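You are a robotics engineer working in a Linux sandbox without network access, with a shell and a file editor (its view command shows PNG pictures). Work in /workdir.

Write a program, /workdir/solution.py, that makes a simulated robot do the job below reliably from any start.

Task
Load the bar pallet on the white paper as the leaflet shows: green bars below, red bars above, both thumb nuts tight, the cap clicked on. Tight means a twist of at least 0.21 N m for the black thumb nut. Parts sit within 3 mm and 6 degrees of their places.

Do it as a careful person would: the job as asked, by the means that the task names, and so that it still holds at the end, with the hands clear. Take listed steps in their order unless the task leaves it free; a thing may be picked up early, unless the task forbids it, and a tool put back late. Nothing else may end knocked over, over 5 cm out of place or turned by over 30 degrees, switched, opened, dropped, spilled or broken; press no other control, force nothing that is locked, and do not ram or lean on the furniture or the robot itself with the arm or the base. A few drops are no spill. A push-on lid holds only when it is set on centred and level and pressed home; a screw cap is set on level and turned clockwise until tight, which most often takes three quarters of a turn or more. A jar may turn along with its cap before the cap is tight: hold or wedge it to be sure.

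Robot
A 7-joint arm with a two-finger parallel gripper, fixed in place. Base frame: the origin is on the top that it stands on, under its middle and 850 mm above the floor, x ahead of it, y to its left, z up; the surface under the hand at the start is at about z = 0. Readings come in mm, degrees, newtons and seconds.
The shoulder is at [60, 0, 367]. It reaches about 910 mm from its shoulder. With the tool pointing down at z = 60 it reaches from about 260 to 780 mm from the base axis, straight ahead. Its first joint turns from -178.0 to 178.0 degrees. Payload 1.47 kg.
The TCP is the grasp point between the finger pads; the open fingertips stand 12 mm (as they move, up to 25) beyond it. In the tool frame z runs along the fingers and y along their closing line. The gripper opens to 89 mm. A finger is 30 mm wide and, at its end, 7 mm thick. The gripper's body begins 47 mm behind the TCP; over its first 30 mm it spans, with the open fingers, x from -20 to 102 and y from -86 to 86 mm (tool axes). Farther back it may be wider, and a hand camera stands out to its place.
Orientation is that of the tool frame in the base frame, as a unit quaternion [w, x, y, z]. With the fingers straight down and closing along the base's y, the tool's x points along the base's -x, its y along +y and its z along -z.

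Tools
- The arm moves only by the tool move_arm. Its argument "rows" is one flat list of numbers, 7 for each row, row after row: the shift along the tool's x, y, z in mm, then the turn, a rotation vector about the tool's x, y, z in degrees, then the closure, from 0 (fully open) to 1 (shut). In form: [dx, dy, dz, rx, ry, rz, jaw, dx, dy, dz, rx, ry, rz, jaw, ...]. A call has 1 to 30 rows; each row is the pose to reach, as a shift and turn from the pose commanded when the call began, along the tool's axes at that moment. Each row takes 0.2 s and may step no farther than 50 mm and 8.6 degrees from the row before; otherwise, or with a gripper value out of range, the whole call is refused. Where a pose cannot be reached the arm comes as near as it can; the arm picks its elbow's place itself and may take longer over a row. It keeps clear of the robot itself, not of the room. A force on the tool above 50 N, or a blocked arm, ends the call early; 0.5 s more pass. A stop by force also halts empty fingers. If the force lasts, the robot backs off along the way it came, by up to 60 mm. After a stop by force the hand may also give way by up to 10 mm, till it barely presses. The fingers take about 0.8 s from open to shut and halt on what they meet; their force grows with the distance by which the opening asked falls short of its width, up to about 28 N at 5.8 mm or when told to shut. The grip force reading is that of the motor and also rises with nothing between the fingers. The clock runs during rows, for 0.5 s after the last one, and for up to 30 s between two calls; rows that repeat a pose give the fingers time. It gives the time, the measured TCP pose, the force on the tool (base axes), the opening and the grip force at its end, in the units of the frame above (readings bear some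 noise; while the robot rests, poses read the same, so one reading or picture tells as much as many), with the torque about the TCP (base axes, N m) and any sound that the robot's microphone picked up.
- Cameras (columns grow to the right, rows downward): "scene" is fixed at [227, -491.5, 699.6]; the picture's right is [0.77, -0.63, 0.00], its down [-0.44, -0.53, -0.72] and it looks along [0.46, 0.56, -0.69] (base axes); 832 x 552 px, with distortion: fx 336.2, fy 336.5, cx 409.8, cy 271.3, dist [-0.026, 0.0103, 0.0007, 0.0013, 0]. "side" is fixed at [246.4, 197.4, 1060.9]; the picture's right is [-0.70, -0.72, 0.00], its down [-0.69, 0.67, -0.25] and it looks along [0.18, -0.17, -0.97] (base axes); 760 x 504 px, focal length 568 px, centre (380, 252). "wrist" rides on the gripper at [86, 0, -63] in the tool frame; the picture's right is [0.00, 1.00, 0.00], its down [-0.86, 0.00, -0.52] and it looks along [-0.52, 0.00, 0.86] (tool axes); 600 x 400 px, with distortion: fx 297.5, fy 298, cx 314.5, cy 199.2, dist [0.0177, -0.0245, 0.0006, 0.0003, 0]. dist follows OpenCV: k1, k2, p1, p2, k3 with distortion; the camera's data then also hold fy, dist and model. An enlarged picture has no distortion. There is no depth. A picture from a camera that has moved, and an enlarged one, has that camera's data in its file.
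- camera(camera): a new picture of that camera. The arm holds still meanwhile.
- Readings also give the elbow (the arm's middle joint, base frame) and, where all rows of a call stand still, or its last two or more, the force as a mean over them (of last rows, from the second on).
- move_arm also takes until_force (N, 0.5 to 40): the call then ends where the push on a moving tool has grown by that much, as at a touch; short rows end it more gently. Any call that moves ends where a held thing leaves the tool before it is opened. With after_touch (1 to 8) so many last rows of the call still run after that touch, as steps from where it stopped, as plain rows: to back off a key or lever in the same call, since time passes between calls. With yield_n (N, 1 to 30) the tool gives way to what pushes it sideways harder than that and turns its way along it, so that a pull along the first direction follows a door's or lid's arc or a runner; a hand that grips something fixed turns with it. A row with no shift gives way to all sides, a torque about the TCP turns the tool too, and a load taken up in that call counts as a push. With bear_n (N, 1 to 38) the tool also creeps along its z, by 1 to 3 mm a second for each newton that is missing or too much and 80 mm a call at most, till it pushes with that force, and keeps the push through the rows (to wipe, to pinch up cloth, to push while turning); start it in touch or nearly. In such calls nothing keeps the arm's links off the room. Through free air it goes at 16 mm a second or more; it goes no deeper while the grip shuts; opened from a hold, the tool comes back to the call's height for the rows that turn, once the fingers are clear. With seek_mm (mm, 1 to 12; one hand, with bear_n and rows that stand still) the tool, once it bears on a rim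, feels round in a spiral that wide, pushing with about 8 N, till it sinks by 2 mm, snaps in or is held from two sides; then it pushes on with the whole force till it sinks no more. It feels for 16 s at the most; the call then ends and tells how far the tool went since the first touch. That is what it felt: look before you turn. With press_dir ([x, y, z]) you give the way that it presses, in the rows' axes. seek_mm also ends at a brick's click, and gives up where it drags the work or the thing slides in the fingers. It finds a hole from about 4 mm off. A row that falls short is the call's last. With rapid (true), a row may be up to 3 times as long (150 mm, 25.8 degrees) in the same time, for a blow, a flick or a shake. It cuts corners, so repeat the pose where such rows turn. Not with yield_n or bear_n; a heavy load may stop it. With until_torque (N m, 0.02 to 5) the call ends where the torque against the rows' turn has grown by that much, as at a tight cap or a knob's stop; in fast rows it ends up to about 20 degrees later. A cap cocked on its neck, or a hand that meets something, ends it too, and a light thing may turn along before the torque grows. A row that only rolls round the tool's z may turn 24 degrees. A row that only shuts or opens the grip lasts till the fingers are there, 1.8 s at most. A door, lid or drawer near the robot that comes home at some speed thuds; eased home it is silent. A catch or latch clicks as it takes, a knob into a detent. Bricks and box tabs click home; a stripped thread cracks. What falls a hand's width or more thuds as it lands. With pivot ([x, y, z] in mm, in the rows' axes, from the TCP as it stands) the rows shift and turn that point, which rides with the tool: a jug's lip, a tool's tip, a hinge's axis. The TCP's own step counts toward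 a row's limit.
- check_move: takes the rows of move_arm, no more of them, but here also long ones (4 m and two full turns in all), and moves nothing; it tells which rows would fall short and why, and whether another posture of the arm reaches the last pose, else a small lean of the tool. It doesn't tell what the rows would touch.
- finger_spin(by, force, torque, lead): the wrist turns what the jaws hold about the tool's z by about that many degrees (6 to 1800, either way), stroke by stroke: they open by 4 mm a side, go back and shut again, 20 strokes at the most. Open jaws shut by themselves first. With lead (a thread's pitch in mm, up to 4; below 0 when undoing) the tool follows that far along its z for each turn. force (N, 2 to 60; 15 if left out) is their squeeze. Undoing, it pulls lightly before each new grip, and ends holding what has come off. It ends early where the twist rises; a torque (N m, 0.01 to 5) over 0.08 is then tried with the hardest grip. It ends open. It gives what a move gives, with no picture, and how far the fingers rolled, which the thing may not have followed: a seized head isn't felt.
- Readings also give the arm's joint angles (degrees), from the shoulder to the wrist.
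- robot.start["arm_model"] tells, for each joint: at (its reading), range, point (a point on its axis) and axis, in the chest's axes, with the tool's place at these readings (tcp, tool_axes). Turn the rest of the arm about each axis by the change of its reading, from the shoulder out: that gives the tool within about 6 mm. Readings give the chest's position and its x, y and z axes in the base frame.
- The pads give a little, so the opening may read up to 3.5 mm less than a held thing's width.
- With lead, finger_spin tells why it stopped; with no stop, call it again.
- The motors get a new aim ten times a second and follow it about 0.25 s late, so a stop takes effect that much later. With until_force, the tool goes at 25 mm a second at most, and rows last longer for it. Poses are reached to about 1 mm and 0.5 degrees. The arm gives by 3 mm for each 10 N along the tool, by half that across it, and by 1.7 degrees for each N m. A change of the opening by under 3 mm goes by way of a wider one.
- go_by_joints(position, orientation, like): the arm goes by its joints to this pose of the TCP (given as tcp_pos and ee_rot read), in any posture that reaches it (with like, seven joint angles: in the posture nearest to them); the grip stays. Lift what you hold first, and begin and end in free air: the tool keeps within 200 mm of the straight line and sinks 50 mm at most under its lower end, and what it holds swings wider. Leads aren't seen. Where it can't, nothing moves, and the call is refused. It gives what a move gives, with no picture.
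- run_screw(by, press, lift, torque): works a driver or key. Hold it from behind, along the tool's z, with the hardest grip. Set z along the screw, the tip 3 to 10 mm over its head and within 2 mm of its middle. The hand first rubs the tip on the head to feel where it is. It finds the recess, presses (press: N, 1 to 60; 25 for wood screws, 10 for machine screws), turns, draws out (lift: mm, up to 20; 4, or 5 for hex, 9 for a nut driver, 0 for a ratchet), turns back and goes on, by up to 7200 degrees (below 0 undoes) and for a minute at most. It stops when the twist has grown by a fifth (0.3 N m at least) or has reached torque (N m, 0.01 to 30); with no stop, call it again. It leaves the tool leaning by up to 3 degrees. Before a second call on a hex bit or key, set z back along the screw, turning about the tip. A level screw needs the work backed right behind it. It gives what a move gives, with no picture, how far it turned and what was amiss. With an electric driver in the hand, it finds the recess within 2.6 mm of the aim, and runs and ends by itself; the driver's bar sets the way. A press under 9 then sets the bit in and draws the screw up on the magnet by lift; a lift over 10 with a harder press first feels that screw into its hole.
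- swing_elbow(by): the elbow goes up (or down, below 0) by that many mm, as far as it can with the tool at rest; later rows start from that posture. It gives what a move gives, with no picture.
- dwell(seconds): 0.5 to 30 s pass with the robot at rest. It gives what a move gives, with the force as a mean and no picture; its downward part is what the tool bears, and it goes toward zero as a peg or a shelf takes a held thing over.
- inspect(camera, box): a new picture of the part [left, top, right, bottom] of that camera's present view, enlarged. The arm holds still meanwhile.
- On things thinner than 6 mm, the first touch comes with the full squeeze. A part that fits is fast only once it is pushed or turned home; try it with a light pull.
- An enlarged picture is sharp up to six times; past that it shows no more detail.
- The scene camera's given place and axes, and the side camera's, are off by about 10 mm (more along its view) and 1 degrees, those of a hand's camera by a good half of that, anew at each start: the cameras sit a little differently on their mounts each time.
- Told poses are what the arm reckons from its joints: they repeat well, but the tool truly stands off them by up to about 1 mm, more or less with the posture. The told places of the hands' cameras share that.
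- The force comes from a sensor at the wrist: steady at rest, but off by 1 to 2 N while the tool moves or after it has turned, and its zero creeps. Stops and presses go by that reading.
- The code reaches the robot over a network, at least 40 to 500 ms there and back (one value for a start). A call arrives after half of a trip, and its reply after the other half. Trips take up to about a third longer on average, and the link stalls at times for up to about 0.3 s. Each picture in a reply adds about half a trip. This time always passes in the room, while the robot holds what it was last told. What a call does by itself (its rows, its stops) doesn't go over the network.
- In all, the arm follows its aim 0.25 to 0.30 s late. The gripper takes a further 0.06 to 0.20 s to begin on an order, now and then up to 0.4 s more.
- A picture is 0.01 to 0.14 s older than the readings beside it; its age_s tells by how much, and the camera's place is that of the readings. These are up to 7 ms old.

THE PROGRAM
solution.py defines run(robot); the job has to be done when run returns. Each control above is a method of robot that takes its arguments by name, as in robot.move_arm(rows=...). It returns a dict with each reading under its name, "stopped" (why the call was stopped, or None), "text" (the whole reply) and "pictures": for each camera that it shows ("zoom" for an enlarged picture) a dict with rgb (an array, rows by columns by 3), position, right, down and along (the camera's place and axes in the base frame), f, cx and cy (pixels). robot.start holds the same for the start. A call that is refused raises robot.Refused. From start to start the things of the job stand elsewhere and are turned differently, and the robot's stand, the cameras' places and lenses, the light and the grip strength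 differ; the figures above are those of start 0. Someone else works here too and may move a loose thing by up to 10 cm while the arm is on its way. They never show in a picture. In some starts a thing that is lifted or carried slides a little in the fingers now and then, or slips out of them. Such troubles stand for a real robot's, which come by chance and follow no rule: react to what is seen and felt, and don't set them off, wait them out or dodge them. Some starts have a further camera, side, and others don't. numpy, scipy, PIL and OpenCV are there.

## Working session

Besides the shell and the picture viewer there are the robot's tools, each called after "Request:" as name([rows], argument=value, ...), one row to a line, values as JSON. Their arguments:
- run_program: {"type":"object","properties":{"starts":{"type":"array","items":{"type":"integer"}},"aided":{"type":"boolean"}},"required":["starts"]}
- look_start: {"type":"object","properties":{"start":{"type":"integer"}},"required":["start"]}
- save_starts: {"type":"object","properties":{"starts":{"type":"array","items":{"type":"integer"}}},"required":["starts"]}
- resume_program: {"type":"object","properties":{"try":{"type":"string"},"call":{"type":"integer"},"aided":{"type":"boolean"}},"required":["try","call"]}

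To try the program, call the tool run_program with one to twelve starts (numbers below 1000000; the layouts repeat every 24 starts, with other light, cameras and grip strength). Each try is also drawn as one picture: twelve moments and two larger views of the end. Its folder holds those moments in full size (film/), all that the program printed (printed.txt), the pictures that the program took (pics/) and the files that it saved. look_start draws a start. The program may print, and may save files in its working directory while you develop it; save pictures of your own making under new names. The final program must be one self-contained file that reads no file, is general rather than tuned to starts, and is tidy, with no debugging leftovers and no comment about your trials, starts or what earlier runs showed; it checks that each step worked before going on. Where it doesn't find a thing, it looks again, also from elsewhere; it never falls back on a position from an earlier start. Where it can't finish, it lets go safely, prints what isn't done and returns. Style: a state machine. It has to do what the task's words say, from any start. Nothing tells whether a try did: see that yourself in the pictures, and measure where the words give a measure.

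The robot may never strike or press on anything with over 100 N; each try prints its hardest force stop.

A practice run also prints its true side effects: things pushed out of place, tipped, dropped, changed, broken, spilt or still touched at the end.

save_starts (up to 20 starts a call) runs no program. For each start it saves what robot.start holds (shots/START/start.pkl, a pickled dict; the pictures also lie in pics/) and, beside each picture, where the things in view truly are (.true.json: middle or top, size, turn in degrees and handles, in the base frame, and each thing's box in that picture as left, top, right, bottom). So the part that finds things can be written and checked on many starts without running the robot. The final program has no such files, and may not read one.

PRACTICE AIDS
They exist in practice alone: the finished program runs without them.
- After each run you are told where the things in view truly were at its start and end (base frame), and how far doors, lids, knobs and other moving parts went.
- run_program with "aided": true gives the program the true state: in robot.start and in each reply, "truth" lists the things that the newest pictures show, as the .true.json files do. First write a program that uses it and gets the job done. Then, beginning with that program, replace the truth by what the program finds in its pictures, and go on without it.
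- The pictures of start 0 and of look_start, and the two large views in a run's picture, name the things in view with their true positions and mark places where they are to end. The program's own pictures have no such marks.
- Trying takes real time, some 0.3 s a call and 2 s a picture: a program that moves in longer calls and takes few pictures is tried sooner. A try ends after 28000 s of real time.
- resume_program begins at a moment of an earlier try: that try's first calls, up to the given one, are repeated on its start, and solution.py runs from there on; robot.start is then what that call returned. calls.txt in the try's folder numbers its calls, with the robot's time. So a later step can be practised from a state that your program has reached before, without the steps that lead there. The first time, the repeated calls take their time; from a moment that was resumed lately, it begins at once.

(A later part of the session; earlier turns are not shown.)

```bash
cd /workdir; cat src/60_plan.py
```

```text
# ---------------------------------------------------------------- the work area and grasps

CRUISE = 165.0
# Per kind: width, opening to pick, opening to let go, and the height in the part at which the fingers aim.
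GRIP = {"green": (25, 38, 32, 0.5), "red": (25, 38, 32, 0.5), "divider": (50, 64, 58, -3.5),
        "strap": (50, 64, 58, -3.5), "nut": (32, 45, 41, 2.5), "cap": (20, 33, 28, 3.0),
        "pallet": (16, 60, 62, 6.0)}
EDGE_DEPTH = 40.0  # how far the fingers reach over the pallet's edge
LANDING = 35.0  # the pallet's tilt when its lower edge touches down
REGRIP_COST = 7.0  # of putting a part down to grip it anew
WOUND = -80.0  # the last joint's angle from which a nut's strokes have room
PIN_RADII = (218, 197, 218, 197, 218)  # the least distance from the base's axis at which each pin can be loaded
BULK = np.array([(104, 0, -66), (-68, 0, -110), (0, 62, -70), (0, -62, -70), (44, 0, -260), (-44, 0, -260)])


class Bench:
    """What is known of the work area."""

    def __init__(self, chain):
        self.chain = chain
        self.loose, self.pallet = [], None
        self.seated = []  # (kind, pin)
        self.area = chain.shoulder[None, :2].astype(np.float32)
        self.stations = []
        self.grounds, self.tray = [], None
        self.berth = None  # where the pallet is to be put, if it isn't to be loaded where it is
        self.home = None  # the place on the paper for a pallet that had tipped over

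    def widen(self, part):
        """Count the room above a part to the area in which the hand may work."""
        self.area = cv2.convexHull(np.vstack([self.area, part.corners[:, :2]]).astype(np.float32))[:, 0]

    def beyond(self, point):
        """How far a point lies outside the area."""
        return -cv2.pointPolygonTest(self.area, (float(point[0]), float(point[1])), True)

    def open_air(self, point):
        """The nearest place in which the hand, with all that it holds, can be turned freely."""
        a, b = self.stations[0], self.stations[-1]
        way = (b - a) * (1, 1, 0)
        spine = a + way * np.clip((point - a) @ way / max(way @ way, 1.0), 0, 1)
        aside = (point - spine) * (1, 1, 0)
        point = point - aside + unit(aside) * min(np.linalg.norm(aside), 100)
        return self.chain.within(point, 290, 640)

    def seat(self, kind, pin):
        return self.pallet.pose @ seat_on_pallet(kind, pin)

    def stack(self):
        return [Part(kind, self.seat(kind, pin)) for kind, pin in self.seated]

    def cover(self):
        return [part.corners for part in self.stack()]

    def in_stack(self, part):
        """Whether a sighting is only that of something already seated."""
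        if part.kind == "pallet":
            return False
        return any(kind == part.kind and gap(self.seat(kind, pin), part.pose) < (20 if kind in ROUND else 45)
                   and (kind in ROUND or abs(self.seat(kind, pin)[:3, 0] @ part.pose[:3, 0]) > 0.98)
                   for kind, pin in self.seated)

    def way_out(self, part):
        """The shift, away from the base, that brings a part out from under the robot's plate."""
        away = heading(self.chain.bearing(part.middle))
        for distance in range(0, 160, 10):
            points = (part.points + distance * away)[:, :2]
            if not ((points > PLATE[0, :2] - 10) & (points < PLATE[1, :2] + 10)).all(1).any():
                break
        return distance * away

    def next_step(self):
        """The kind of part that the leaflet asks for next and the pins still free for it."""
        for kind, _, pins in LEAFLET:
            free = [pin for pin in pins if (kind, pin) not in self.seated]
            if free:
                return kind, free
        return None, []

    def obstacles(self, but=None):
        parts = [part for part in [self.pallet] + self.loose + self.stack() if part and part is not but]
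        return np.vstack(STAND + [part.points for part in parts])

    def risk(self, tools, opening, points):
        """A cost for passing through tool poses; infinite where the hand doesn't fit or reach."""
        out = max(self.beyond(point) for tool in tools for point in carry(tool, BULK))
        room = min(hand_clearance(pose, opening, points) for pose in along(tools)) if out < 100 else 0
        cost = max(out - 45, 0) / 12 + max(5 - room, 0) / 2
        for tool in tools:
            joints = self.chain.posture(tool) if room > 1.2 else None
            if joints is None:
                return np.inf
            strain = (joints[3] - 172, abs(joints[4]) - 12, 6 - joints[5], abs(joints[6]) - 158)
            cost += np.maximum(strain, 0) @ (1 / 8, 1 / 25, 1 / 10, 1 / 10)
        return cost

    def beside(self, tool):
        """A pose next to one over the pallet, from which the camera sees the pins past a held plate."""
        sides = [shifted(tool, side * self.pallet.pose[:3, 1] + 10 * UP) for side in (70, -70)]
        return min(sides, key=lambda side: (self.chain.posture(side) is None, gap(side, self.open_air(side[:3, 3]))))

    def placing(self, kind, held, pins, points, enough=0.3):
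        """The cheapest (cost, pin, tool pose) that sets a held part on the pallet."""
        if kind in PLATES:
            points = points[points[:, 2] > self.seat(kind, pins[0])[2, 3] - 2]
        options = []
        for pin in pins:
            for spin in range(0, 360, 30) if kind in ROUND else (0,):
                tool = self.seat(kind, pin) @ flat(0, 0, 0, spin) @ inverse(held)
                wrung = abs(wrap(self.chain.bearing(tool[:3, 3]) - yaw_of(tool)) - (WOUND if kind == "nut" else 0))
                options.append((max(wrung - 150, 0) / 10 + wrung / (120 if kind in ROUND else 900), pin, tool))
        best = (np.inf, None, None)
        for cost, pin, tool in sorted(options, key=lambda option: option[0]):
            if cost + enough >= best[0]:
                break
            cost += self.risk([tool, hover_over(tool, kind, held)], GRIP[kind][2], points)
            if cost < best[0]:
                best = (cost, pin, tool)
        return best

    def plan(self, part, hand, barred, beat=np.inf):
        """The cheapest (cost, grasp) for a part. One that can't go straight on to a pin costs more."""
        kind, pins = part.kind, self.next_step()[1]
        points, everything = self.obstacles(part), self.obstacles()
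        best = (beat, None)
        for cost, grasp in grasps(part):
            if cost + 0.2 >= best[0]:
                break
            tool = part.pose @ grasp
            hover = backed_off(tool)
            cost += 0 if alike(hover, hand, 25, 12) else 0.4
            direct = square(kind, grasp) and self.berth is None
            cost += 0 if direct else REGRIP_COST
            if (cost >= best[0] or any(alike(tool, other, 12, 7) for other in barred)
                    or hand_lowest(tool, GRIP[kind][0])[1] < part.corners[:, 2].min() + 9):
                continue
            cost += self.risk([tool, hover], GRIP[kind][1], points)
            if cost < best[0] and direct:
                cost += min(self.placing(kind, inverse(grasp), pins, everything)[0], REGRIP_COST)
            if cost < best[0]:
                best = (cost, grasp)
        return best

    def tipped(self):
        return tilt_of(self.pallet.pose) > 30

    def propped(self):
        return PROPPED < tilt_of(self.pallet.pose) <= 30

    def leeway(self, middles, yaw):
        """By how much a pallet with its middle at these places is clear of the stand and within the hand's reach."""
        pose, middles = flat(0, 0, 0, yaw), middles[..., None, :2]
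        radii = np.linalg.norm(middles + carry(pose, PINS)[:, :2] - self.chain.shoulder[:2], axis=-1)
        bulk = [(x, y, 0) for x in np.linspace(-96, 96, 13) for y in (-53, 53)]
        if self.tipped():
            landing = hinged(self.edge_side(), LANDING) @ self.edge_side()
            bulk += [(x, y, 0) for x in (-113, 113) for y in range(-42, 43, 14)]
            bulk += list(carry(landing, np.add(PINS, 20 * UP)))
        bulk = middles + carry(pose, bulk)[:, :2]
        outside = np.linalg.norm(np.maximum(np.maximum(PLATE[0, :2] - bulk, bulk - PLATE[1, :2]), 0), axis=-1)
        return np.min([(radii - PIN_RADII).min(-1), 690 - radii.max(-1), 4 * outside.min(-1) - 16], 0)

    def ground_costs(self, grid, doubt):
        """For a grid of points on the table: what it costs to cover each, and whether a loose part lies there."""
        room, sight, white = np.stack([ground.at(grid) for ground in self.grounds], 1)
        free, seen = room > 5, (sight > 9).any(0)
        white, count = (cv2.GaussianBlur(layer.sum(0, dtype=float), (0, 0), 6) for layer in (white * free, free))
        white = white / np.maximum(count, 1e-9)
        near = np.linalg.norm(grid - grid.mean((0, 1)), axis=2) < 150
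        grey = np.clip(np.percentile(white[near], 80) - white, 0, 0.3)
        cost, taken = ~free.any(0) * np.where(seen, 1 / 8, doubt) + grey / 300, np.zeros(grey.shape)

        def hull(points):
            return cv2.convexHull(((points - grid[0, 0])[:, :2] / 4).round().astype(np.int32))

        for part in self.loose:
            cv2.fillConvexPoly(taken, hull(part.corners), 1)
            if part.kind not in ROUND and part.corners[:, 2].min() > 2.5:  # it lies on a tray or a board
                cv2.polylines(cost, [hull(part.corners)], True, 1 / 8, 7)
        if self.propped():
            under = carry(self.pallet.pose, skin((-113, -65, 0), (113, 65, 0), 8))
            cv2.fillConvexPoly(cost, hull(under[under[:, 2] > np.percentile(under[:, 2], 85)]), 1 / 8)
        if self.tray is not None:
            cost += ramp(np.abs(carry(inverse(self.tray), grid)).max(2) - TRAY_HALF, 10, -2) ** 2
        return cost, taken

    def berths(self, near, farthest, at_once=False):
        """Poses in which the pallet can be loaded, best first: on free, white ground and near a pose.

        Unless it is to go there at once, loose parts may lie there and it must have room to spare.
        """
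        grid = ground_grid(near[:2, 3], farthest + 160)
        doubt, clearing, spare = (1 / 600, 99, -2) if at_once else (1 / 3000, 0.8, 8)
        layers, inner, core = self.ground_costs(grid, doubt), np.s_[40:-40, 40:-40], np.s_[farthest // 4:-farthest // 4]
        away, options = np.linalg.norm((grid - near[:3, 3])[inner][..., :2], axis=2), []
        for change in range(-180, 180, 6):
            yaw = yaw_of(near) + change
            footprint = (np.abs(carry(inverse(flat(*near[:2, 3], 0, yaw)), grid[core, core])) < (120, 73, 1)).all(2)
            cost, taken = (cv2.filter2D(layer, -1, footprint.astype(float))[inner] for layer in layers)
            cost += clearing * (taken > 0.5) + (away + 2 * abs(change)) / (120 if self.tipped() else 40)
            cost[away > farthest] = 99
            short = 8 - self.leeway(grid[inner][cost < 18], yaw)
            cost[cost < 18] += np.where(short > 8 - spare, 99, np.maximum(short, 0) / 5)
            best = (cost < 18) & (cost <= cv2.erode(cost, np.ones((7, 7))))
            options += [(value, flat(*middle, yaw)) for value, middle in zip(cost[best], grid[inner][best])]
        return [pose for _, pose in sorted(options, key=lambda option: option[0])]

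    def lying_at(self, pose, margin):
        """The loose parts within a margin of the room that the pallet takes at a pose."""
        half = np.add(HALF["pallet"][:2], margin)
        return [part for part in self.loose if (np.abs(carry(inverse(pose), part.points)[:, :2]) < half).all(1).any()]

    def raising(self):
        """Tool poses that take the tipped pallet by its upper edge, stand it on the lower one and lift it."""
        pose = self.pallet.pose @ self.edge_side()
        over, points = tilt_of(pose) - 90, self.obstacles()
        best = (np.inf, None)
        for lean, spin in itertools.product(np.linspace(over, 0, 9), (0, 180)):
            way = [hinged(pose, -over * share, PALLET_TOP) @ at_edge((over - lean) * (1 - share), spin)
                   for share in np.linspace(0, 1, 11)]
            way.append(hand_down(self.chain.within(way[-1][:3, 3] * (1, 1, 0) + 230 * UP, 280, 600), yaw_of(way[-1])))
            cost = (over - lean) / 12 + self.risk([way[0] @ frame((0, 0, -70)), way[0]], GRIP["pallet"][1], points)
            cost += self.risk([way[5], way[-2], way[-1]], GRIP["pallet"][0], self.obstacles(self.pallet))
            if cost < best[0]:
                best = (cost, way)
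        return best[1]

    def edge_side(self):
        """The turn of the pallet's frame that brings the tipped pallet's upper edge to its -y side."""
        return flat(0, 0, 0, 180 * (self.pallet.pose[2, 1] > 0.3))

    def edge_grip(self, spin):
        """The tipped pallet's pose in a hand that holds its upper edge."""
        return inverse(self.edge_side() @ at_edge(0, spin))

    def laying(self, berth, held):
        """Tool poses that lay the pallet on a berth: above it, with the lower edge down, and slid out from under it.

        The lower finger stays shallow as it slides out, or it would push the pallet and the paper away.
        """
        base = berth @ self.edge_side()
        tool, outward = hinged(base, LANDING) @ self.edge_side() @ inverse(held), -base[:3, 1]
        return shifted(tool, 35 * outward + 42 * UP), tool, shifted(tool, 52 * outward - 9 * UP)

    def can_lay(self, berth, held, but=()):
        points = np.vstack(STAND + [part.points for part in self.loose if part not in but])
        return self.risk(self.laying(berth, held), GRIP["pallet"][2], points) < 6

    def over_pin(self, tool):
        return frame(self.chain.within(tool[:3, 3] + 90 * UP, 235, 680), tool[:3, :3])

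    def pin_grip(self, berth):
        """In the pallet's frame, a tool pose at the middle pin that has room both here and on a berth, or None."""
        x, y, _ = PINS[2]
        tips = max([55.0] + [part.corners[:, 2].max() - self.pallet.middle[2] + 3 for part in self.stack()])
        points = np.vstack(STAND + [part.points for part in self.loose])
        grips = [hand_down((x, y, tips + tip_reach(10)), yaw) for yaw in (0, 180)]
        costs = [self.risk([self.over_pin(self.pallet.pose @ grip), self.pallet.pose @ grip, berth @ grip], 36, points)
                 for grip in grips]
        return grips[np.argmin(costs)] if min(costs) < np.inf else None

    def find_berth(self):
        """Where the pallet has to be put before it is loaded; None if it can stay."""
        pose = self.pallet.pose
        if self.tipped():
            self.home = next((berth for berth in self.berths(pose, 160) for spin in (0, 180)
                              if self.can_lay(berth, self.edge_grip(spin), self.lying_at(berth, 14))), None)
            return self.home
        leeway = self.leeway(self.pallet.middle, yaw_of(pose))
        if self.seated:
            if leeway > -4 or self.next_step()[0] in ROUND:
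                return None
        elif self.home is not None and gap(self.home, pose) > 50:
            pose = self.home
        elif leeway > 2 and not self.propped():
            return None
        return next((berth for berth in self.berths(pose, 120)[:20] if self.pin_grip(berth) is not None), None)

    def resting_places(self, kind, held, grounds):
        """Tool poses that put a held part down on free ground in easy reach, best first."""
        points, rest = self.obstacles(), put_down(kind, held)
        if self.berth is not None:
            points = np.vstack([points, carry(self.berth, skin((-135, -100, 0), (135, 100, 0), 10))])
        length, width, _ = HALF[kind]
        spine = np.outer(np.linspace(-1, 1, 9), (length - width, 0, 0))
        options = []
        for radius, bearing in itertools.product(range(270, 660, 20), range(-120, 121, 3)):
            spot = self.chain.shoulder + radius * heading(bearing)
            out = max(self.beyond(spot), 0)
            for spin in range(0, 360, 45) if out < 70 else ():
                pose = flat(spot[0], spot[1], 0, bearing + spin)
                room = np.max([ground.at(carry(pose, spine))[0] for ground in grounds], 0).min() - width
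                if room > 6 + out / 2:
                    options.append((max(35 - room, 0) / 6 + abs(radius - 430) / 80 + out / 25, pose))
        places = []
        for cost, pose in sorted(options, key=lambda option: option[0])[:600]:
            nearest = (np.abs(carry(inverse(pose), points))[:, :2] - (length, width)).max(1).min()
            if nearest > 16 and len(places) < 40:
                cost += self.risk([pose @ rest, backed_off(pose @ rest)], GRIP[kind][1], points)
                places += [(cost, pose @ rest)] * bool(cost < np.inf)
        return [tool for _, tool in sorted(places, key=lambda place: place[0])]


def put_down(kind, held):
    """The tool pose that rests a held part on the origin, as nearly upright as the hand can lean."""
    axis, opening = held[:3, 2], GRIP[kind][1]
    for lean in np.arange(min(180 - tilt_of(held), 50), -4, -4):
        tool = hand_down((0, 0, 0), 0) @ frame(rotation=turn(lean * unit(np.cross(axis, -UP))))
        part = Part(kind, tool @ held)
        tips, body = hand_lowest(tool, opening)
        lowest = min(part.corners[:, 2].min(), tips)
        if body > lowest + 9:
            break
    return inverse(flat(*part.middle[:2], lowest, 0 if kind in ROUND else yaw_of(part.pose))) @ tool


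def hinged(pose, tilt, level=0.0):
    """The pallet turned about the long edge on its +y side, at a level above its underside."""
    return pose @ frame((0, 65, level), turn((-tilt, 0, 0))) @ frame((0, -65, -level))


def at_edge(askew, spin):
    """In the pallet's frame, the tool that grips its -y edge with the fingers at an angle to it."""
    width = GRIP["pallet"][0]
    return (frame((0, -65, 0), turn((askew - 90, 0, 0)))
            @ flat(0, 0.4 * askew - width / 2, EDGE_DEPTH - tip_reach(width), spin))


def along(tools, spacing=14):
    """Poses on the straight ways between tool poses."""
    poses = [tools[0]]
    for a, b in zip(tools, tools[1:]):
        count = int(np.linalg.norm(b[:3, 3] - a[:3, 3]) / spacing) + 1
        poses += [shifted(a, (b[:3, 3] - a[:3, 3]) * k / count) for k in range(1, count + 1)]
    return poses


def backed_off(tool):
    """A tool pose drawn back along the fingers up to the cruising height."""
    return tool @ frame((0, 0, min((CRUISE - tool[2, 3]) / tool[2, 2], -60)))


def hover_over(tool, kind, held):
    """A tool pose raised till the held part is clear above the pins."""
    lowest = Part(kind, tool @ held).corners[:, 2].min()
    return shifted(tool, UP * (PINS[0][2] + (30 if kind in ROUND else 16) - lowest))


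def square(kind, grasp):
    """Whether a part held like this can be put on a pin without a new grip.

    A bar that is held far from its hole jams on the pin.
    """
    lean, pads = 180 - tilt_of(grasp), carry(grasp, (0, 0, 19))
    if kind in BARS and abs(pads[0] - BAR_HOLE) > 28:
        return False
    return abs(grasp[2, 1]) < 0.07 and lean < (3.5 if kind in ROUND else 32)


@functools.lru_cache(maxsize=None)
def ways_to_grip(kind):
    """Tool poses in the part's frame, and what each costs wherever the part lies."""
    width, opening, _, tip = GRIP[kind]
    if kind in BARS:
        options = itertools.product((0, 180), (0, 8, -8, 16, -16, 24, -24, 34, -34), (0, 10, -10, 18, -18),
                                    (14, 24, 4, 34, -6, -22, -36))
    elif kind in PLATES:
        options = itertools.product((0, 180), (0, 7, -7, 14, -14, 21, -21, 28, -28), (0, 10, -10), range(-40, 41, 10))
    else:
        options = itertools.product(range(0, 360, 15), range(-180, 180, 10), (0,), (0,))
    poses, costs = [], []
    for spin, pitch, roll, offset in options:
        rotation = hand_down((0, 0, 0), spin)[:3, :3] @ turn((0, pitch, 0)) @ turn((roll, 0, 0))
        sag = 15 * abs(rotation[2, 0]) + (opening / 2 + 7) * abs(rotation[2, 1]) * (kind in BARS)
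        height = tip if kind in ROUND else max(tip, sag - (8 if kind in BARS else 5))
        poses.append(frame((offset, 0, height), rotation) @ frame((0, 0, -tip_reach(width))))
        costs.append(abs(pitch) / (6 if kind in ROUND else 16) + abs(roll) / 3
                     + abs(offset - (BAR_HOLE if kind in BARS else 0)) / 14)
    return np.array(poses), np.array(costs)


def grasps(part):
    """(cost, tool pose in the part's frame), cheapest first, with the fingertips above what the part lies on."""
    width, opening = GRIP[part.kind][:2]
    poses, costs = ways_to_grip(part.kind)
    level = np.degrees(np.arctan2(part.pose[2, 1], part.pose[2, 0])) if part.kind in ROUND else 0
    tools = part.pose @ flat(0, 0, 0, level) @ poses
    slope, roll, down = np.abs(tools[:, 2, 0]), np.abs(tools[:, 2, 1]), np.clip(-tools[:, 2, 2], 1e-3, 1)
    room = tools[:, 2] @ (0, 0, tip_reach(width), 1) - (opening / 2 + 7) * roll - part.corners[:, 2].min()
    lean = np.degrees(np.arccos(down))
    if part.kind in ROUND:
        # A leaning finger takes the part with its lower corner.
        aside = np.clip(15 - (room - 1.5 - 4 * down) / np.maximum(slope, 1e-3), 0, 10)
        depth = np.minimum(4, (room - 1.5 - (15 - aside) * slope) / down)
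        tools[:, :3, 3] += (aside * np.sign(tools[:, 2, 0]))[:, None] * tools[:, :3, 0]
        tools[:, :3, 3] += depth[:, None] * tools[:, :3, 2]
        costs, fits = costs + (lean / 42) ** 2 + aside / 12 + (4 - depth) / 4, (lean < 56) & (depth > 0.3)
    else:
        short = np.maximum(15 * slope - room + (-1.5 if part.kind in PLATES else 1), 0)
        tools[:, 2, 3] += short
        costs, fits = costs + lean / 16 + short, (lean < 48) & (short < (2.5 if part.kind in PLATES else 5))
    costs = costs + 8 * roll
    return [(costs[k], inverse(part.pose) @ tools[k]) for k in np.argsort(costs) if fits[k]]
```

```bash
cd /workdir; grep -n -v "^   #" runs/023_start69/log.txt | cut -c1-200 | sed -n 1,140p
```

```text
1:SURVEY 
23:  mount [1.8, 4.8, 4.7, 0.1, 0.1, 0.6] pallet ('[337.6 122.5  77.2] y143.4 t57.0', (0.73), 356)
24:    strap [475.9 271.4  20. ] y135.0 t0.3 1.0 0.96
25:    divider [298.7 448.3  19.7] y135.1 t0.2 0.99 0.94
26:    red [609.8 115.4  12.3] y-27.3 t0.7 0.98 0.94
27:    green [320.8 -18.4  15.3] y-134.0 t0.3 0.98 0.57
28:    green [ 427.2 -125.5   14.3] y-137.4 t0.1 0.98 0.81
29:    green [ 343.2 -236.9   12.8] y-24.8 t0.1 0.96 0.65
30:    red [521.  -31.6  16.1] y-133.2 t0.3 0.95 0.85
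31:    nut [226.1 309.2   7.3] y0.0 t0.2 0.95 0.78
32:    red [ 585.6 -176.9   11.9] y35.4 t0.4 0.94 0.88
33:    nut [355.5 253.9  12.3] y-10.7 t33.8 0.93 0.89
34:    green [356.1 -53.8  15.3] y-136.0 t0.2 0.91 0.48
35:    green [391.7 -89.2  16.3] y-135.2 t0.3 0.88 0.56
36:    red [485.4   4.   16.7] y-135.1 t0.1 0.85 0.73
37:CHOOSE 
38:  berth [269.6 174.5   0. ] y155.4 t0.0 pallet [337.6 122.5  77.2] y143.4 t57.0 cpu 0.4
39:RAISE 
49:LAY pallet
64:  berth [269.6 174.5   0. ] y155.4 t0.0 pallet [269.6 182.5   0. ] y155.4 t0.0 cpu 3.6
65:SURVEY pallet
87:  mount [1.6, 4.3, 5.1, 0.1, 0.1, 0.6] pallet ('[265.9 175.1  -0.8] y155.4 t0.0', (0.93), 775)
88:    red [609.7 116.   11.5] y-26.9 t0.5 1.0 0.98
89:    red [ 585.6 -176.7   11.8] y35.3 t0.7 1.0 0.94
90:    red [521.2 -31.4  15.6] y-133.2 t0.3 1.0 0.81
91:    strap [475.8 271.5  19. ] y135.1 t0.3 1.0 0.86
92:    green [321.3 -18.3  15.9] y-134.2 t0.4 0.98 0.86
93:    red [417.2  74.4  16. ] y-135.0 t1.1 0.97 0.9
94:    nut [225.5 309.4   6.3] y-0.0 t0.6 0.96 0.93
95:    green [ 343.1 -236.7   12.7] y-24.8 t0.1 0.95 0.94
96:    green [ 427.4 -125.1   15.3] y-137.3 t0.2 0.93 0.8
97:    green [356.6 -53.6  16.4] y-136.1 t0.3 0.91 0.73
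98:    nut [355.2 254.2  11.3] y-5.8 t33.6 0.9 0.86
99:    divider [298.6 448.1  19.1] y135.1 t0.2 0.88 0.78
100:    red [485.5   4.2  16. ] y-135.2 t0.1 0.86 0.7
101:    green [391.9 -88.9  16.6] y-135.1 t0.1 0.84 0.68
102:CHOOSE pallet
103:  target green [ 427.4 -125.1   15.3] y-137.3 t0.2 0.93 tool [ 417.1 -134.5   40.7] y-137.3 t0.2 cpu 0.2
104:APPROACH green
108:  target green [ 428.  -124.2   13.7] y-137.1 t0.1 0.63 tool [ 417.8 -133.8   39.1] y-137.1 t0.1 cpu 1.0
109:PICK green
115:ALIGN green
119:  held [-11.   -0.2  26.4  -0.2   2.9   0.1] 0.98
120:  pallet True [266.1 175.6  -0.7] y155.4 t0.0 0.84
121:  pin 1 goal [308.8 169.6  49.5] y65.5 t3.0
122:INSERT green
126:CHECK green
130:  pallet True [265.9 175.2  -0.7] y155.4 t0.0 0.86
131:  on pin -0.7 ((0.42), [-0.2, -0.3])
132:CHOOSE green
133:  target green [ 343.1 -236.7   12.7] y-24.8 t0.1 0.95 tool [ 355.9 -242.6   38.1] y-24.8 t0.1 cpu 0.4
134:APPROACH green
138:  target green [ 343.4 -237.3   11. ] y-24.6 t0.1 0.92 tool [ 356.1 -243.1   36.3] y-24.6 t0.1 cpu 0.6
139:PICK green
145:ALIGN green
150:  held [-13.4   0.1  24.4   0.    0.1  -0.1] 0.99
151:  pallet True [266.1 174.7  -0.6] y155.7 t0.0 0.86
152:  pin 3 goal [234.3 203.9  48.3] y65.5 t0.1
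153:INSERT green
157:CHECK green
161:  pallet True [265.9 174.9  -0.6] y155.5 t0.0 0.88
162:  on pin -0.9 ((0.56), [-0.0, -0.1])
163:CHOOSE green
164:  target green [392.  -88.9  15.1] y-135.1 t0.2 0.75 tool [382.1 -98.7  40.6] y44.9 t0.2 cpu 0.5
165:APPROACH green
168:  target green [391.9 -89.5  15. ] y-135.0 t0.5 0.73 tool [381.9 -99.5  40.3] y45.0 t0.5 cpu 0.6
169:PICK green
175:ALIGN green
179:  held [14.4 -0.1 25.1  0.  -0.1  0. ] 1.0
180:  pallet True [266.  175.4  -0.7] y155.4 t0.0 0.9
181:  pin 2 goal [260.1 162.2  48.8] y65.4 t0.1
182:INSERT green
186:CHECK green
190:  pallet True [266.2 175.6  -0.7] y155.5 t0.0 0.91
191:  on pin -1.1 ((0.44), [0.2, -0.2])
192:CHOOSE green
193:  target green [356.2 -54.3  13.4] y-135.8 t0.7 0.75 tool [346.5 -64.2  38.8] y44.2 t0.7 cpu 0.9
194:APPROACH green
197:  target green [356.4 -53.9  15.3] y-136.0 t0.4 0.71 tool [346.2 -63.8  40.6] y44.0 t0.4 cpu 0.7
198:PICK green
204:ALIGN green
208:  held [14.4  0.1 25.5 -0.  -0.1  0.1] 0.85
209:  pallet True [266.2 175.4  -0.7] y155.4 t0.0 0.86
210:  pin 0 goal [334.7 128.2  49.2] y65.5 t0.1
211:INSERT green
215:CHECK green
219:  pallet True [265.7 175.4  -0.7] y155.4 t0.0 0.89
220:  on pin None None
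221:SURVEY green
242:  pallet True [265.7 175.1  -0.8] y155.4 t0.0 0.9
243:  mount [1.6, 4.3, 5.1, 0.1, 0.1, 0.6] pallet ('[265.7 175.1  -0.8] y155.4 t0.0', (0.9), 728)
244:    red [609.9 116.   11.4] y-26.9 t0.5 1.0 0.98
245:    strap [475.6 271.5  19. ] y135.1 t0.2 1.0 0.85
246:    red [521.2 -31.4  15.3] y-133.2 t0.5 0.98 0.81
247:    green [321.3 -18.2  15.8] y-134.1 t0.3 0.98 0.91
248:    red [417.2  74.5  15.9] y-135.0 t1.0 0.97 0.89
249:    red [ 585.5 -176.5   11.6] y35.4 t0.6 0.96 0.89
250:    nut [225.9 308.4   7.6] y0.0 t0.3 0.96 0.93
251:    nut [355.  254.2  11.3] y-3.3 t33.6 0.92 0.87
252:    divider [298.3 447.9  19.1] y135.1 t0.2 0.88 0.78
253:    red [485.5   4.3  15.7] y-135.2 t0.2 0.85 0.74
254:CHOOSE green
255:  target green [321.3 -18.2  15.8] y-134.1 t0.3 0.98 tool [311.5 -28.4  41.1] y45.9 t0.3 cpu 1.7
256:APPROACH green
260:  target green [321.4 -18.1  15.7] y-134.1 t1.1 0.98 tool [311.3 -28.5  40.8] y45.9 t1.1 cpu 1.9
261:PICK green
267:ALIGN green
268:SET_DOWN green
272:  held [12.8 -0.6 28.2 -0.3 -3.3 -0. ] 0.96
280:CHOOSE green
281:  target green [ 430.8 -120.2   16.3] y-63.1 t0.0 0.0 tool [ 437.2 -132.6   41.6] y116.9 t0.0 cpu 1.5
282:APPROACH green
285:  target green [ 431.9 -119.5   14. ] y-62.8 t0.5 0.72 tool [ 438.4 -132.2   39.3] y117.2 t0.5 cpu 1.9
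286:PICK green
292:ALIGN green
293:SET_DOWN green
296:  held [14.2  0.2 24.   0.  -0.2  0.1] 1.0
304:CHOOSE green
305:  target green [ 363.8 -245.7   12.2] y141.2 t0.0 0.0 tool [ 352.9 -236.9   37.6] y-38.8 t0.0 cpu 1.2
306:APPROACH green
309:  target green [ 363.1 -244.1   10.9] y141.3 t0.5 1.0 tool [ 352.  -235.2   36.2] y-38.7 t0.5 cpu 1.4
310:PICK green
316:ALIGN green
317:SET_DOWN green
321:  held [14.3 -0.1 24.5  0.  -0.2 -0.1] 0.97
328:CHOOSE green
329:  target green [ 431.4 -120.4   16.1] y116.9 t0.0 0.0 tool [ 425.1 -107.9   41.5] y-63.1 t0.0 cpu 1.6
330:APPROACH green
333:  target green [ 431.3 -119.9   15. ] y117.0 t0.3 0.73 tool [ 424.8 -107.3   40.3] y-63.0 t0.3 cpu 2.1
334:PICK green
340:ALIGN green
341:SET_DOWN green
344:  held [15.6  0.5 24.4 -0.  -0.2 -0. ] 0.97
352:CHOOSE green
353:  target green [ 363.5 -245.8   12.4] y140.9 t0.0 0.0 tool [ 352.6 -237.    37.8] y-39.1 t0.0 cpu 1.1
354:APPROACH green
357:  target green [ 363.5 -244.4   11.1] y140.8 t0.5 0.97 tool [ 352.5 -235.4   36.4] y-39.2 t0.5 cpu 1.5
358:PICK green
364:ALIGN green
365:SET_DOWN green
```

```bash
cd /workdir; grep -n -v "^   #" runs/023_start78/log.txt | cut -c1-200 | sed -n 1,125p
```

```text
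1:SURVEY 
26:  mount [-1.6, -3.5, 8.7, 0.1, -0.1, -0.4] pallet ('[364.7 130.3  73.7] y132.6 t57.4', (0.75), 307)
27:    cap [173.8 369.8   9.7] y-5.3 t1.3 1.0 0.63
28:    strap [471.8 259.5  19.6] y133.4 t0.1 1.0 0.96
29:    red [596.6  95.9  11.9] y-15.6 t0.5 1.0 0.97
30:    divider [299.8 441.6  19.3] y133.4 t0.1 1.0 0.94
31:    red [555.9 -66.   16. ] y-136.1 t0.2 1.0 0.93
32:    red [485.    4.9  16.3] y-135.0 t0.2 0.99 0.8
33:    red [716.3  -6.9  12.4] y-131.7 t0.6 0.97 0.94
34:    green [ 427.3 -123.8   16.1] y-137.0 t1.0 0.97 0.85
35:    green [325.1 -22.7  16.2] y-140.8 t0.2 0.97 0.58
36:    green [ 588.  -165.7   12.1] y124.0 t0.4 0.96 0.9
37:    red [450.   39.9  15.9] y-134.7 t0.9 0.96 0.64
38:    green [ 431.3 -304.7   13.5] y-156.9 t0.4 0.95 0.95
39:    nut [274.5 253.4   7.5] y-0.0 t0.7 0.93 0.78
40:    green [391.6 -88.2  16.4] y-134.9 t0.3 0.82 0.54
41:CHOOSE 
42:  target nut [274.5 253.4   7.5] y-0.0 t0.7 0.93 tool [274.8 253.4  30.5] y126.5 t0.7 cpu 0.6
43:  berth [268.7 162.3   0. ] y132.6 t0.0 pallet [364.7 130.3  73.7] y132.6 t57.4 cpu 0.6
44:APPROACH nut
48:  target nut [273.8 253.7   8.1] y0.0 t0.5 0.97 tool [273.6 253.8  31.1] y135.8 t0.5 cpu 0.5
49:PICK nut
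57:SET_DOWN nut
62:  held (array([-2.7,  0. , 24. ]), [0.0, -0.0, -1.0]) 0.96
71:CHOOSE nut
72:  berth [268.7 162.3   0. ] y132.6 t0.0 pallet [364.7 130.3  73.7] y132.6 t57.4 cpu 0.3
73:RAISE nut
83:LAY pallet
98:  berth [268.7 162.3   0. ] y132.6 t0.0 pallet [268.7 162.3   0. ] y132.6 t0.0 cpu 4.0
99:SURVEY pallet
121:  mount [-1.8, -3.7, 9.0, 0.1, -0.0, -0.4] pallet ('[259.6 156.1   0. ] y131.8 t0.2', (0.66), 156)
122:    red [716.3  -6.8  12.3] y-131.9 t0.4 1.0 0.95
123:    cap [174.  369.7   9.9] y-0.0 t0.2 1.0 0.78
124:    strap [471.8 259.5  19.3] y133.3 t0.1 1.0 0.96
125:    red [555.9 -65.8  15.8] y-136.0 t0.2 1.0 0.93
126:    divider [300.1 441.3  19.4] y133.4 t0.1 0.99 0.93
127:    red [485.   5.  16.] y-134.9 t0.4 0.99 0.8
128:    red [596.6  95.9  11.7] y-15.6 t0.4 0.99 0.98
129:    nut [ 336.9 -275.1    7.7] y0.0 t0.5 0.98 0.96
130:    green [ 427.4 -123.8   15.6] y-137.0 t0.9 0.97 0.87
131:    red [450.3  39.9  15.7] y-134.8 t1.0 0.96 0.83
132:    green [ 431.4 -304.3   13.7] y-156.9 t0.4 0.95 0.95
133:    green [ 588.  -165.7   12. ] y123.9 t0.5 0.93 0.88
134:    green [325.  -22.6  15.6] y-140.7 t0.4 0.92 0.86
135:    green [391.7 -88.1  16.2] y-134.8 t0.2 0.85 0.75
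136:CHOOSE pallet
137:  target green [325.  -22.6  15.6] y-140.7 t0.4 0.92 tool [314.3 -31.5  41. ] y-140.7 t0.4 cpu 0.4
138:APPROACH green
143:  target green [325.1 -22.7  15.2] y-141.0 t0.5 0.83 tool [314.4 -31.4  40.7] y-141.0 t0.5 cpu 1.2
144:PICK green
151:ALIGN green
157:  held [-13.6  -0.9  24.6  -0.   -0.    0.1] 1.0
158:  pallet False [259.6 156.1   0. ] y131.8 t0.2 0.66
162:  pallet True [259.1 155.3   0. ] y131.9 t0.2 0.53
165:  pin 1 goal [297.  133.1  49.3] y42.0 t0.3
166:INSERT green
171:ALIGN green
174:  held [-14.3  -0.9  20.6   0.6  -6.3   0.2] 0.98
175:  pallet False [259.1 155.3   0. ] y131.9 t0.2 0.53
179:  pallet True [260.8 153.9   0. ] y131.7 t0.2 0.58
182:ALIGN green
188:  held [-14.4   0.5  20.6   0.7  -6.3   0.1] 0.97
189:  pallet False [260.8 153.9   0. ] y131.7 t0.2 0.58
193:  pallet True [258.9 155.3   0. ] y131.9 t0.2 0.6
196:  pin 2 goal [250.3 146.6  46.5] y-137.9 t6.2
197:INSERT green
202:ALIGN green
205:  held [-14.2   0.3  20.4   0.6  -6.3   0.1] 0.97
206:  pallet False [258.9 155.3   0. ] y131.9 t0.2 0.6
210:  pallet True [261.1 154.    0. ] y131.8 t0.2 0.6
213:  pin 2 goal [252.4 145.5  46.3] y-138.1 t6.1
214:INSERT green
219:ALIGN green
220:SET_DOWN green
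224:  held [-13.8  -0.9  19.4   0.6  -6.2   0.3] 0.99
231:CHOOSE green
232:  target green [ 427.2 -123.9   14.8] y-137.0 t0.2 0.7 tool [ 417.  -133.5   40.2] y-137.0 t0.2 cpu 0.4
233:APPROACH green
237:  target green [ 427.2 -123.8   14.9] y-137.1 t0.3 0.75 tool [ 417.  -133.3   40.4] y-137.1 t0.3 cpu 0.7
238:PICK green
244:ALIGN green
249:  held [-12.9  -0.8  25.1  -0.   -0.    0.1] 1.0
250:  pallet False [261.1 154.    0. ] y131.8 t0.2 0.6
254:  pallet True [260.3 154.9   0. ] y131.8 t0.2 0.58
257:  pin 1 goal [297.7 132.3  49.7] y41.9 t0.2
258:INSERT green
263:ALIGN green
266:  held [-15.   -0.8  19.    0.   -3.4   0. ] 1.0
267:  pallet False [260.3 154.9   0. ] y131.8 t0.2 0.58
271:  pallet True [259.6 155.8   0. ] y132.0 t0.2 0.62
274:ALIGN green
275:SET_DOWN green
279:  held [-15.5   0.3  18.8   0.   -3.4   0. ] 0.98
287:CHOOSE green
288:  target green [ 375.2 -229.4   11.9] y-35.8 t0.0 0.0 tool [ 386.5 -237.6   37.3] y-35.8 t0.0 cpu 0.1
289:APPROACH green
292:  target green [ 375.3 -228.9   11.6] y-35.9 t0.1 0.91 tool [ 386.6 -237.    37. ] y-35.9 t0.1 cpu 0.5
293:PICK green
299:ALIGN green
304:  held [-12.3  -1.1  25.4  -0.    0.    0.2] 0.99
305:  pallet False [259.6 155.8   0. ] y132.0 t0.2 0.62
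309:  pallet True [259.7 155.7   0. ] y132.0 t0.0 0.61
312:  pin 1 goal [297.  132.7  49.9] y42.1 t0.0
313:INSERT green
318:ALIGN green
321:  held [-13.2  -0.9  20.2  -0.   -8.6   0. ] 0.95
322:  pallet False [259.7 155.7   0. ] y132.0 t0.0 0.61
326:  pallet True [261.7 154.7   0. ] y131.8 t0.0 0.58
329:ALIGN green
330:SET_DOWN green
334:  held [-12.9  -0.2  21.   -0.   -8.7  -0.1] 0.99
341:CHOOSE green
342:  target green [391.7 -87.8  15.1] y-135.0 t0.2 0.76 tool [381.9 -97.7  40.5] y-135.0 t0.2 cpu 0.6
343:APPROACH green
347:  target green [392.1 -88.2  14.7] y-135.1 t0.2 0.78 tool [382.3 -98.   40.2] y-135.1 t0.2 cpu 0.6
348:PICK green
354:ALIGN green
359:  held [-12.7  -0.9  24.5  -0.1  -0.   -0.1] 1.0
360:  pallet False [261.7 154.7   0. ] y131.8 t0.0 0.58
364:  pallet True [261.7 154.7   0. ] y131.8 t0.0 0.59
367:  pin 1 goal [299.  131.9  49.1] y41.7 t0.1
368:INSERT green
373:ALIGN green
376:  held [-14.   -0.9  18.6  -0.2  -9.6   0. ] 1.0
377:  pallet False [261.7 154.7   0. ] y131.8 t0.0 0.59
```

View /workdir/runs/023_start78/film.png

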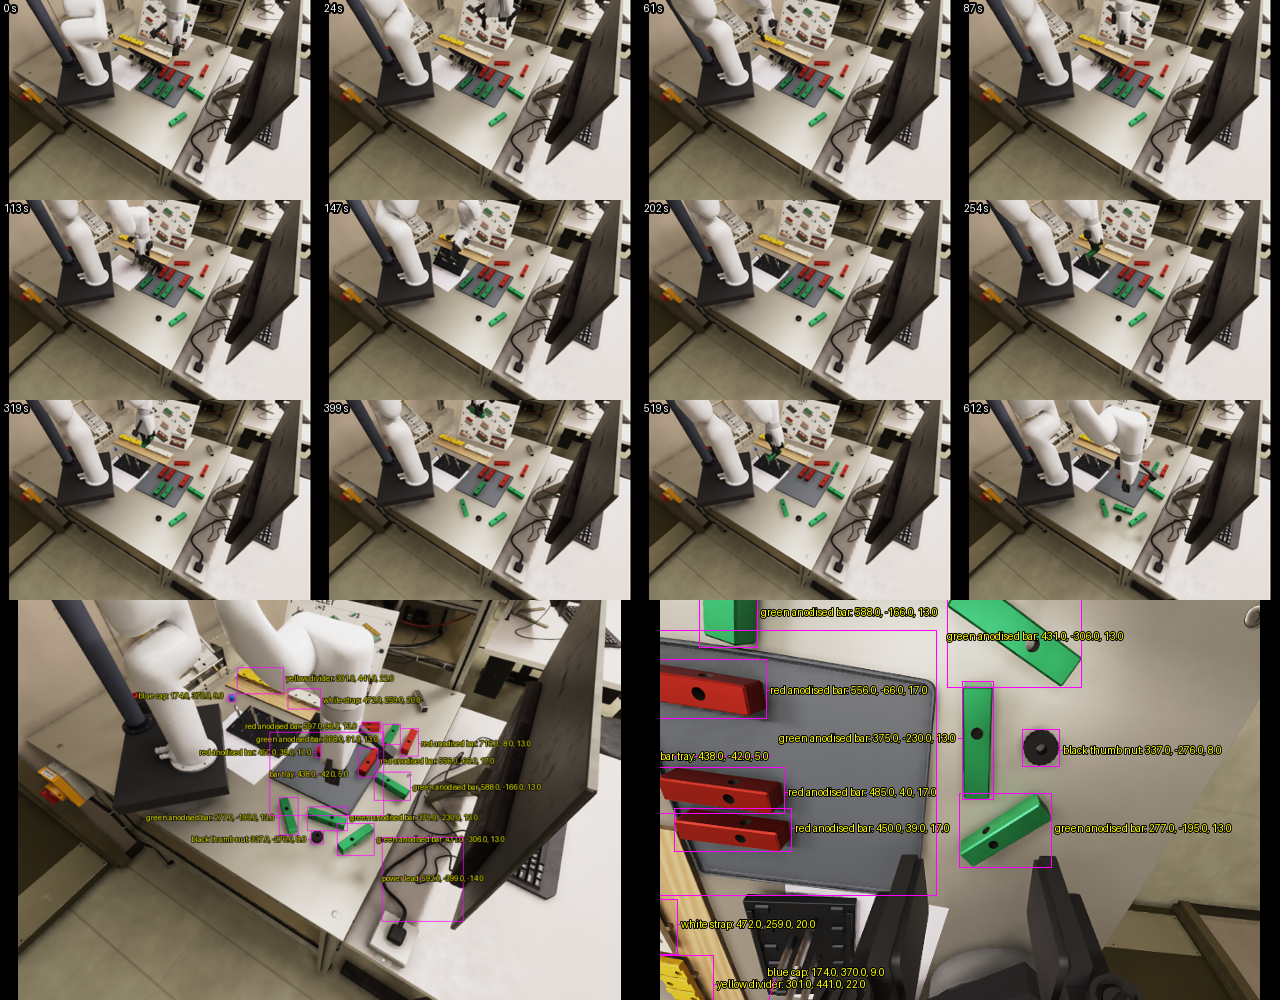

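```bash
cd /workdir; cat ex/b8.py ex/t2.py ex/v15.py | head -90; cat dev.py | head -50; sed -n 99,122p runs/023_start78/log.txt | cut -c1-150
```

```text
import sys,re; sys.path.insert(0,'/workdir'); sys.path.insert(0,'/workdir/ex')
from dev import *
from b1 import picture
from b4 import pose_of
def at_survey(d,k):
    """bench after the k-th survey of a run (upright pallet taken from the log)"""
    V=runviews('runs/'+d); log=open('runs/'+d+'/log.txt').read().split('\n'); n=int(d.split('start')[1])
    b=Bench(Chain(start(n%24)))
    mi=[i for i,l in enumerate(log) if l.startswith('  mount')][k]; si=max(i for i,l in enumerate(log[:mi]) if l.startswith('SURVEY'))
    cams=[int(l.split()[0][1:]) for l in log[si:mi] if "camera {'camera': 'wrist'" in l]
    views=[V[c] for c in cams]
    M=np.array(eval(re.search(r'mount (\[[^\]]*\])',log[mi]).group(1))); 
    for v in views: v.mount=frame(M[:3],turn(M[3:]))
    p,y,t=pose_of(log[mi].split('pallet')[1])
    if t>30:
        f='tmp/tip_%s_%d.pkl'%(d,k)
        if not os.path.exists(f): pickle.dump(find_tipped_pallet(views).pose,open(f,'wb'))
        b.pallet=Part('pallet',pickle.load(open(f,'rb')))
    else: b.pallet=Part('pallet',flat(*p,y))
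    for l in log[mi+1:]:
        if not l.startswith('    '): break
        p,y,t=pose_of(l); b.loose.append(Part(l.split()[0],flat(*p,y)))
    for p in b.loose+[b.pallet]: b.widen(p)
    b.stations=[np.array([400,-50,0.]),np.array([400,200,0.])]
    b.grounds=[Ground(v,[p.points for p in b.loose+[b.pallet]]) for v in views]
    return b,views
if __name__=='__main__':
    ims=[]
    for k in (0,1,2):
        b,V=at_survey('020_start8',k); B=b.berths(b.pallet.pose,160 if b.tipped() else 120)
        print([(p[:2,3].round(),round(yaw_of(p))) for p in B[:5]])
        ims.append(picture(b,B[:2]))
    from pp import top
    ims+=[cv2.resize(top(at_survey('020_start8',k)[1][2:]),(400,400)) for k in (0,1,2)]
    mont(ims,'tmp/a.png',3,1.2)
import sys,re; sys.path.insert(0,'/workdir'); sys.path.insert(0,'/workdir/ex')
from dev import *
def views_of(d,k):
    V=runviews('runs/'+d); log=open('runs/'+d+'/log.txt').read().split('\n')
    mi=[i for i,l in enumerate(log) if l.startswith('  mount')][k]; si=max(i for i,l in enumerate(log[:mi]) if l.startswith('SURVEY'))
    views=[V[int(l.split()[0][1:])] for l in log[si:mi] if "camera {'camera': 'wrist'" in l]
    M=np.array(eval(re.search(r'mount (\[[^\]]*\])',log[mi]).group(1))); M=frame(M[:3],turn(M[3:]))
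    for v in views: v.mount=M
    return views
def PD(p): return '%s y%.0f t%.0f sh %.2f ag %.2f sc %d'%(p.middle.round(),yaw_of(p.pose),tilt_of(p.pose),p.share,p.agreed,p.score)
if __name__=='__main__':
  for d in sys.argv[1:]:
    views=views_of(d,0); slack, starts = (8, 8, 6, 6, 6, 6), []
    for view in views:
        chart = overhead(view, TIPPED[2, 3])
        for pose in chart.matches("pallet", ramp(darkness(chart, 190), 0.5, 0.9), 0.5, np.arange(0, 360, 8), 12, TIPPED)[:2]:
            starts += [pose, flat(*pose[:2, 3], 0, yaw_of(pose) + 180) @ TIPPED]
    rough = [fit("pallet", pose, views, slack, 16) for pose in starts]
    print(d,len(views),len(starts))
    for s,p in sorted(zip(starts,rough),key=lambda a:-a[1].score)[:7]:
        f=max((fit("pallet", pose, views, slack, 5) for pose in (p.pose, half_turn(p.pose))),key=lambda q:q.score)
        print('   ',s[:2,3].round(),round(yaw_of(s)),'->',PD(p),' -> ',PD(f))
import sys; sys.path.insert(0,'/workdir'); sys.path.insert(0,'/workdir/ex')
from t2 import *
ims=[]
def pic(run,tag,k,after=True):
    V=runviews('runs/'+run); log=open('runs/'+run+'/log.txt').read().split('\n')
    idx=[i for i,l in enumerate(log) if l.startswith(tag)][k]
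    c=[int(l.split()[0][1:]) for l in log[idx:] if "camera {'camera': 'wrist'" in l][0]
    return draw(V[c],[])
ims=[pic('022_start58','CHECK red',-1),pic('022_start58','CHECK strap',0),pic('022_start66','CHECK green',-1),pic('022_start66','CHECK cap',0)]
mont(ims,'tmp/a.png',2,1.1)
import glob,json,pickle,sys,os,time
import numpy as np, cv2
from mont import mont
from tr import things,start
for _f in sorted(glob.glob('/workdir/src/*.py')): exec(compile(open(_f).read(),_f,'exec'))
np.set_printoptions(suppress=True,precision=2,linewidth=170)
def loadpic(f):
    p=json.load(open(f.replace('.png','.json'))); p['rgb']=cv2.imread(f)[...,::-1]; return p
def draw(view,parts,sc=1,cover=(),text=True):
    im=cv2.resize(np.clip(view.rgb,0,255).astype(np.uint8)[...,::-1].copy(),None,fx=sc,fy=sc,interpolation=cv2.INTER_CUBIC)
    H=view.heights(cover)
    for part in parts:
        pts,px,n,c=outline(SHAPE[part.kind],part.pose,view,H)
        if len(px)==0: continue
        o,cl=find_edges(view,px,n,c,2.0)
        for p,nn,oo,k in zip(px,n,o,cl):
            q=((p+.5)*sc-.5); cv2.circle(im,(int(round(q[0])),int(round(q[1]))),0 if sc<1.5 else 1,(255,255,0) if abs(oo)<1.0 and k>.2 else (255,0,255),-1)
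        if text:
            q=px.min(0)*sc; cv2.putText(im,'%s%d'%(part.kind[0],part.share*100),(int(q[0]),int(q[1])+8),0,.4,(0,255,255),1)
    return im
KN={'green':'green anodised bar','red':'red anodised bar','nut':'black thumb nut','cap':'blue cap','strap':'white strap','divider':'yellow divider','pallet':'bar pallet'}
def truth(i,kind):
    T=things(i%24); r=[np.array(t['centre']) for t in T if t['name']==KN[kind]]
    if kind=='pallet' and not r:
        d=[t for t in T if t['name']=='yellow divider'][0]; r=[carry(flat(*d['centre'][:2],0,d['yaw']),[163,-295,0])]
    return r
def runviews(d):
    """dict call-number -> View for the wrist pictures of a run"""
    V=pickle.load(open(d+'/views.pkl','rb')); fs=sorted(f for f in glob.glob(d+'/pics/*.png') if ('wrist' in f or 'zoom' in f) and not os.path.basename(f).startswith('000'))
    fs=fs[-len(V):] if len(fs)>len(V) else fs
    M=V[-1][3].copy()
    return {n:View(loadpic(f),M,tool,op) for (n,tool,op,m),f in zip(V,fs)}
SURVEY pallet
   #84 161s move_a [324.7 214.  164.9] F [-0.2  0.1 -0.5] o 88.7    
   #85 163s go_by_ [391.4  70.  272.2] F [-0.2  0.5  0. ] o 88.7  [ 19  -1   0 126 -10  80 -85]  
   #86 165s go_by_ [458.4 -72.5 380. ] F [-0.4  0.   0.2] o 88.7  [-10 -14   0 123   0  71 -90]  
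   #88 camera {'camera': 'wrist'}
   #89 inspect {'camera': 'wrist', 'box': [217, 188, 319, 256]}
   #90 173s go_by_ [458.1 -72.3 380.1] F [-0.5 -0.1 -0.1] o 88.7  [-12 -14   1 123   0  71  90]  
   #92 camera {'camera': 'wrist'}
   #93 inspect {'camera': 'wrist', 'box': [284, 301, 386, 369]}
   #94 179s go_by_ [470.8 260.5 380. ] F [-0.5  0.5  0. ] o 88.7  [ 23   2   9 106   0  72  90]  
   #96 camera {'camera': 'wrist'}
   #97 inspect {'camera': 'wrist', 'box': [337, 279, 439, 347]}
   #98 inspect {'camera': 'wrist', 'box': [371, 203, 473, 271]}
   #99 184s go_by_ [471.6 258.9 209.9] F [-0.4  0.2  0.1] o 88.7  [ 32  12   0 122   0  46  90]  
   #101 camera {'camera': 'wrist'}
   #102 192s go_by_ [471.8 258.6 210.6] F [-0.6 -0.1 -0.1] o 88.7  [ 30  12   2 123  -1  45 -90]  
   #104 camera {'camera': 'wrist'}
   #105 inspect {'camera': 'wrist', 'box': [0, 155, 108, 227]}
   #106 197s go_by_ [471.2 258.8 380. ] F [-0.3  0.3 -0.2] o 88.7  [ 29   1   3 107   0  72 -90]  
   #108 camera {'camera': 'wrist'}
   #109 inspect {'camera': 'wrist', 'box': [65, 150, 167, 218]}
   #110 inspect {'camera': 'wrist', 'box': [201, 251, 303, 319]}
  mount [-1.8, -3.7, 9.0, 0.1, -0.0, -0.4] pallet ('[259.6 156.1   0. ] y131.8 t0.2', (0.66), 156)
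    red [716.3  -6.8  12.3] y-131.9 t0.4 1.0 0.95
```

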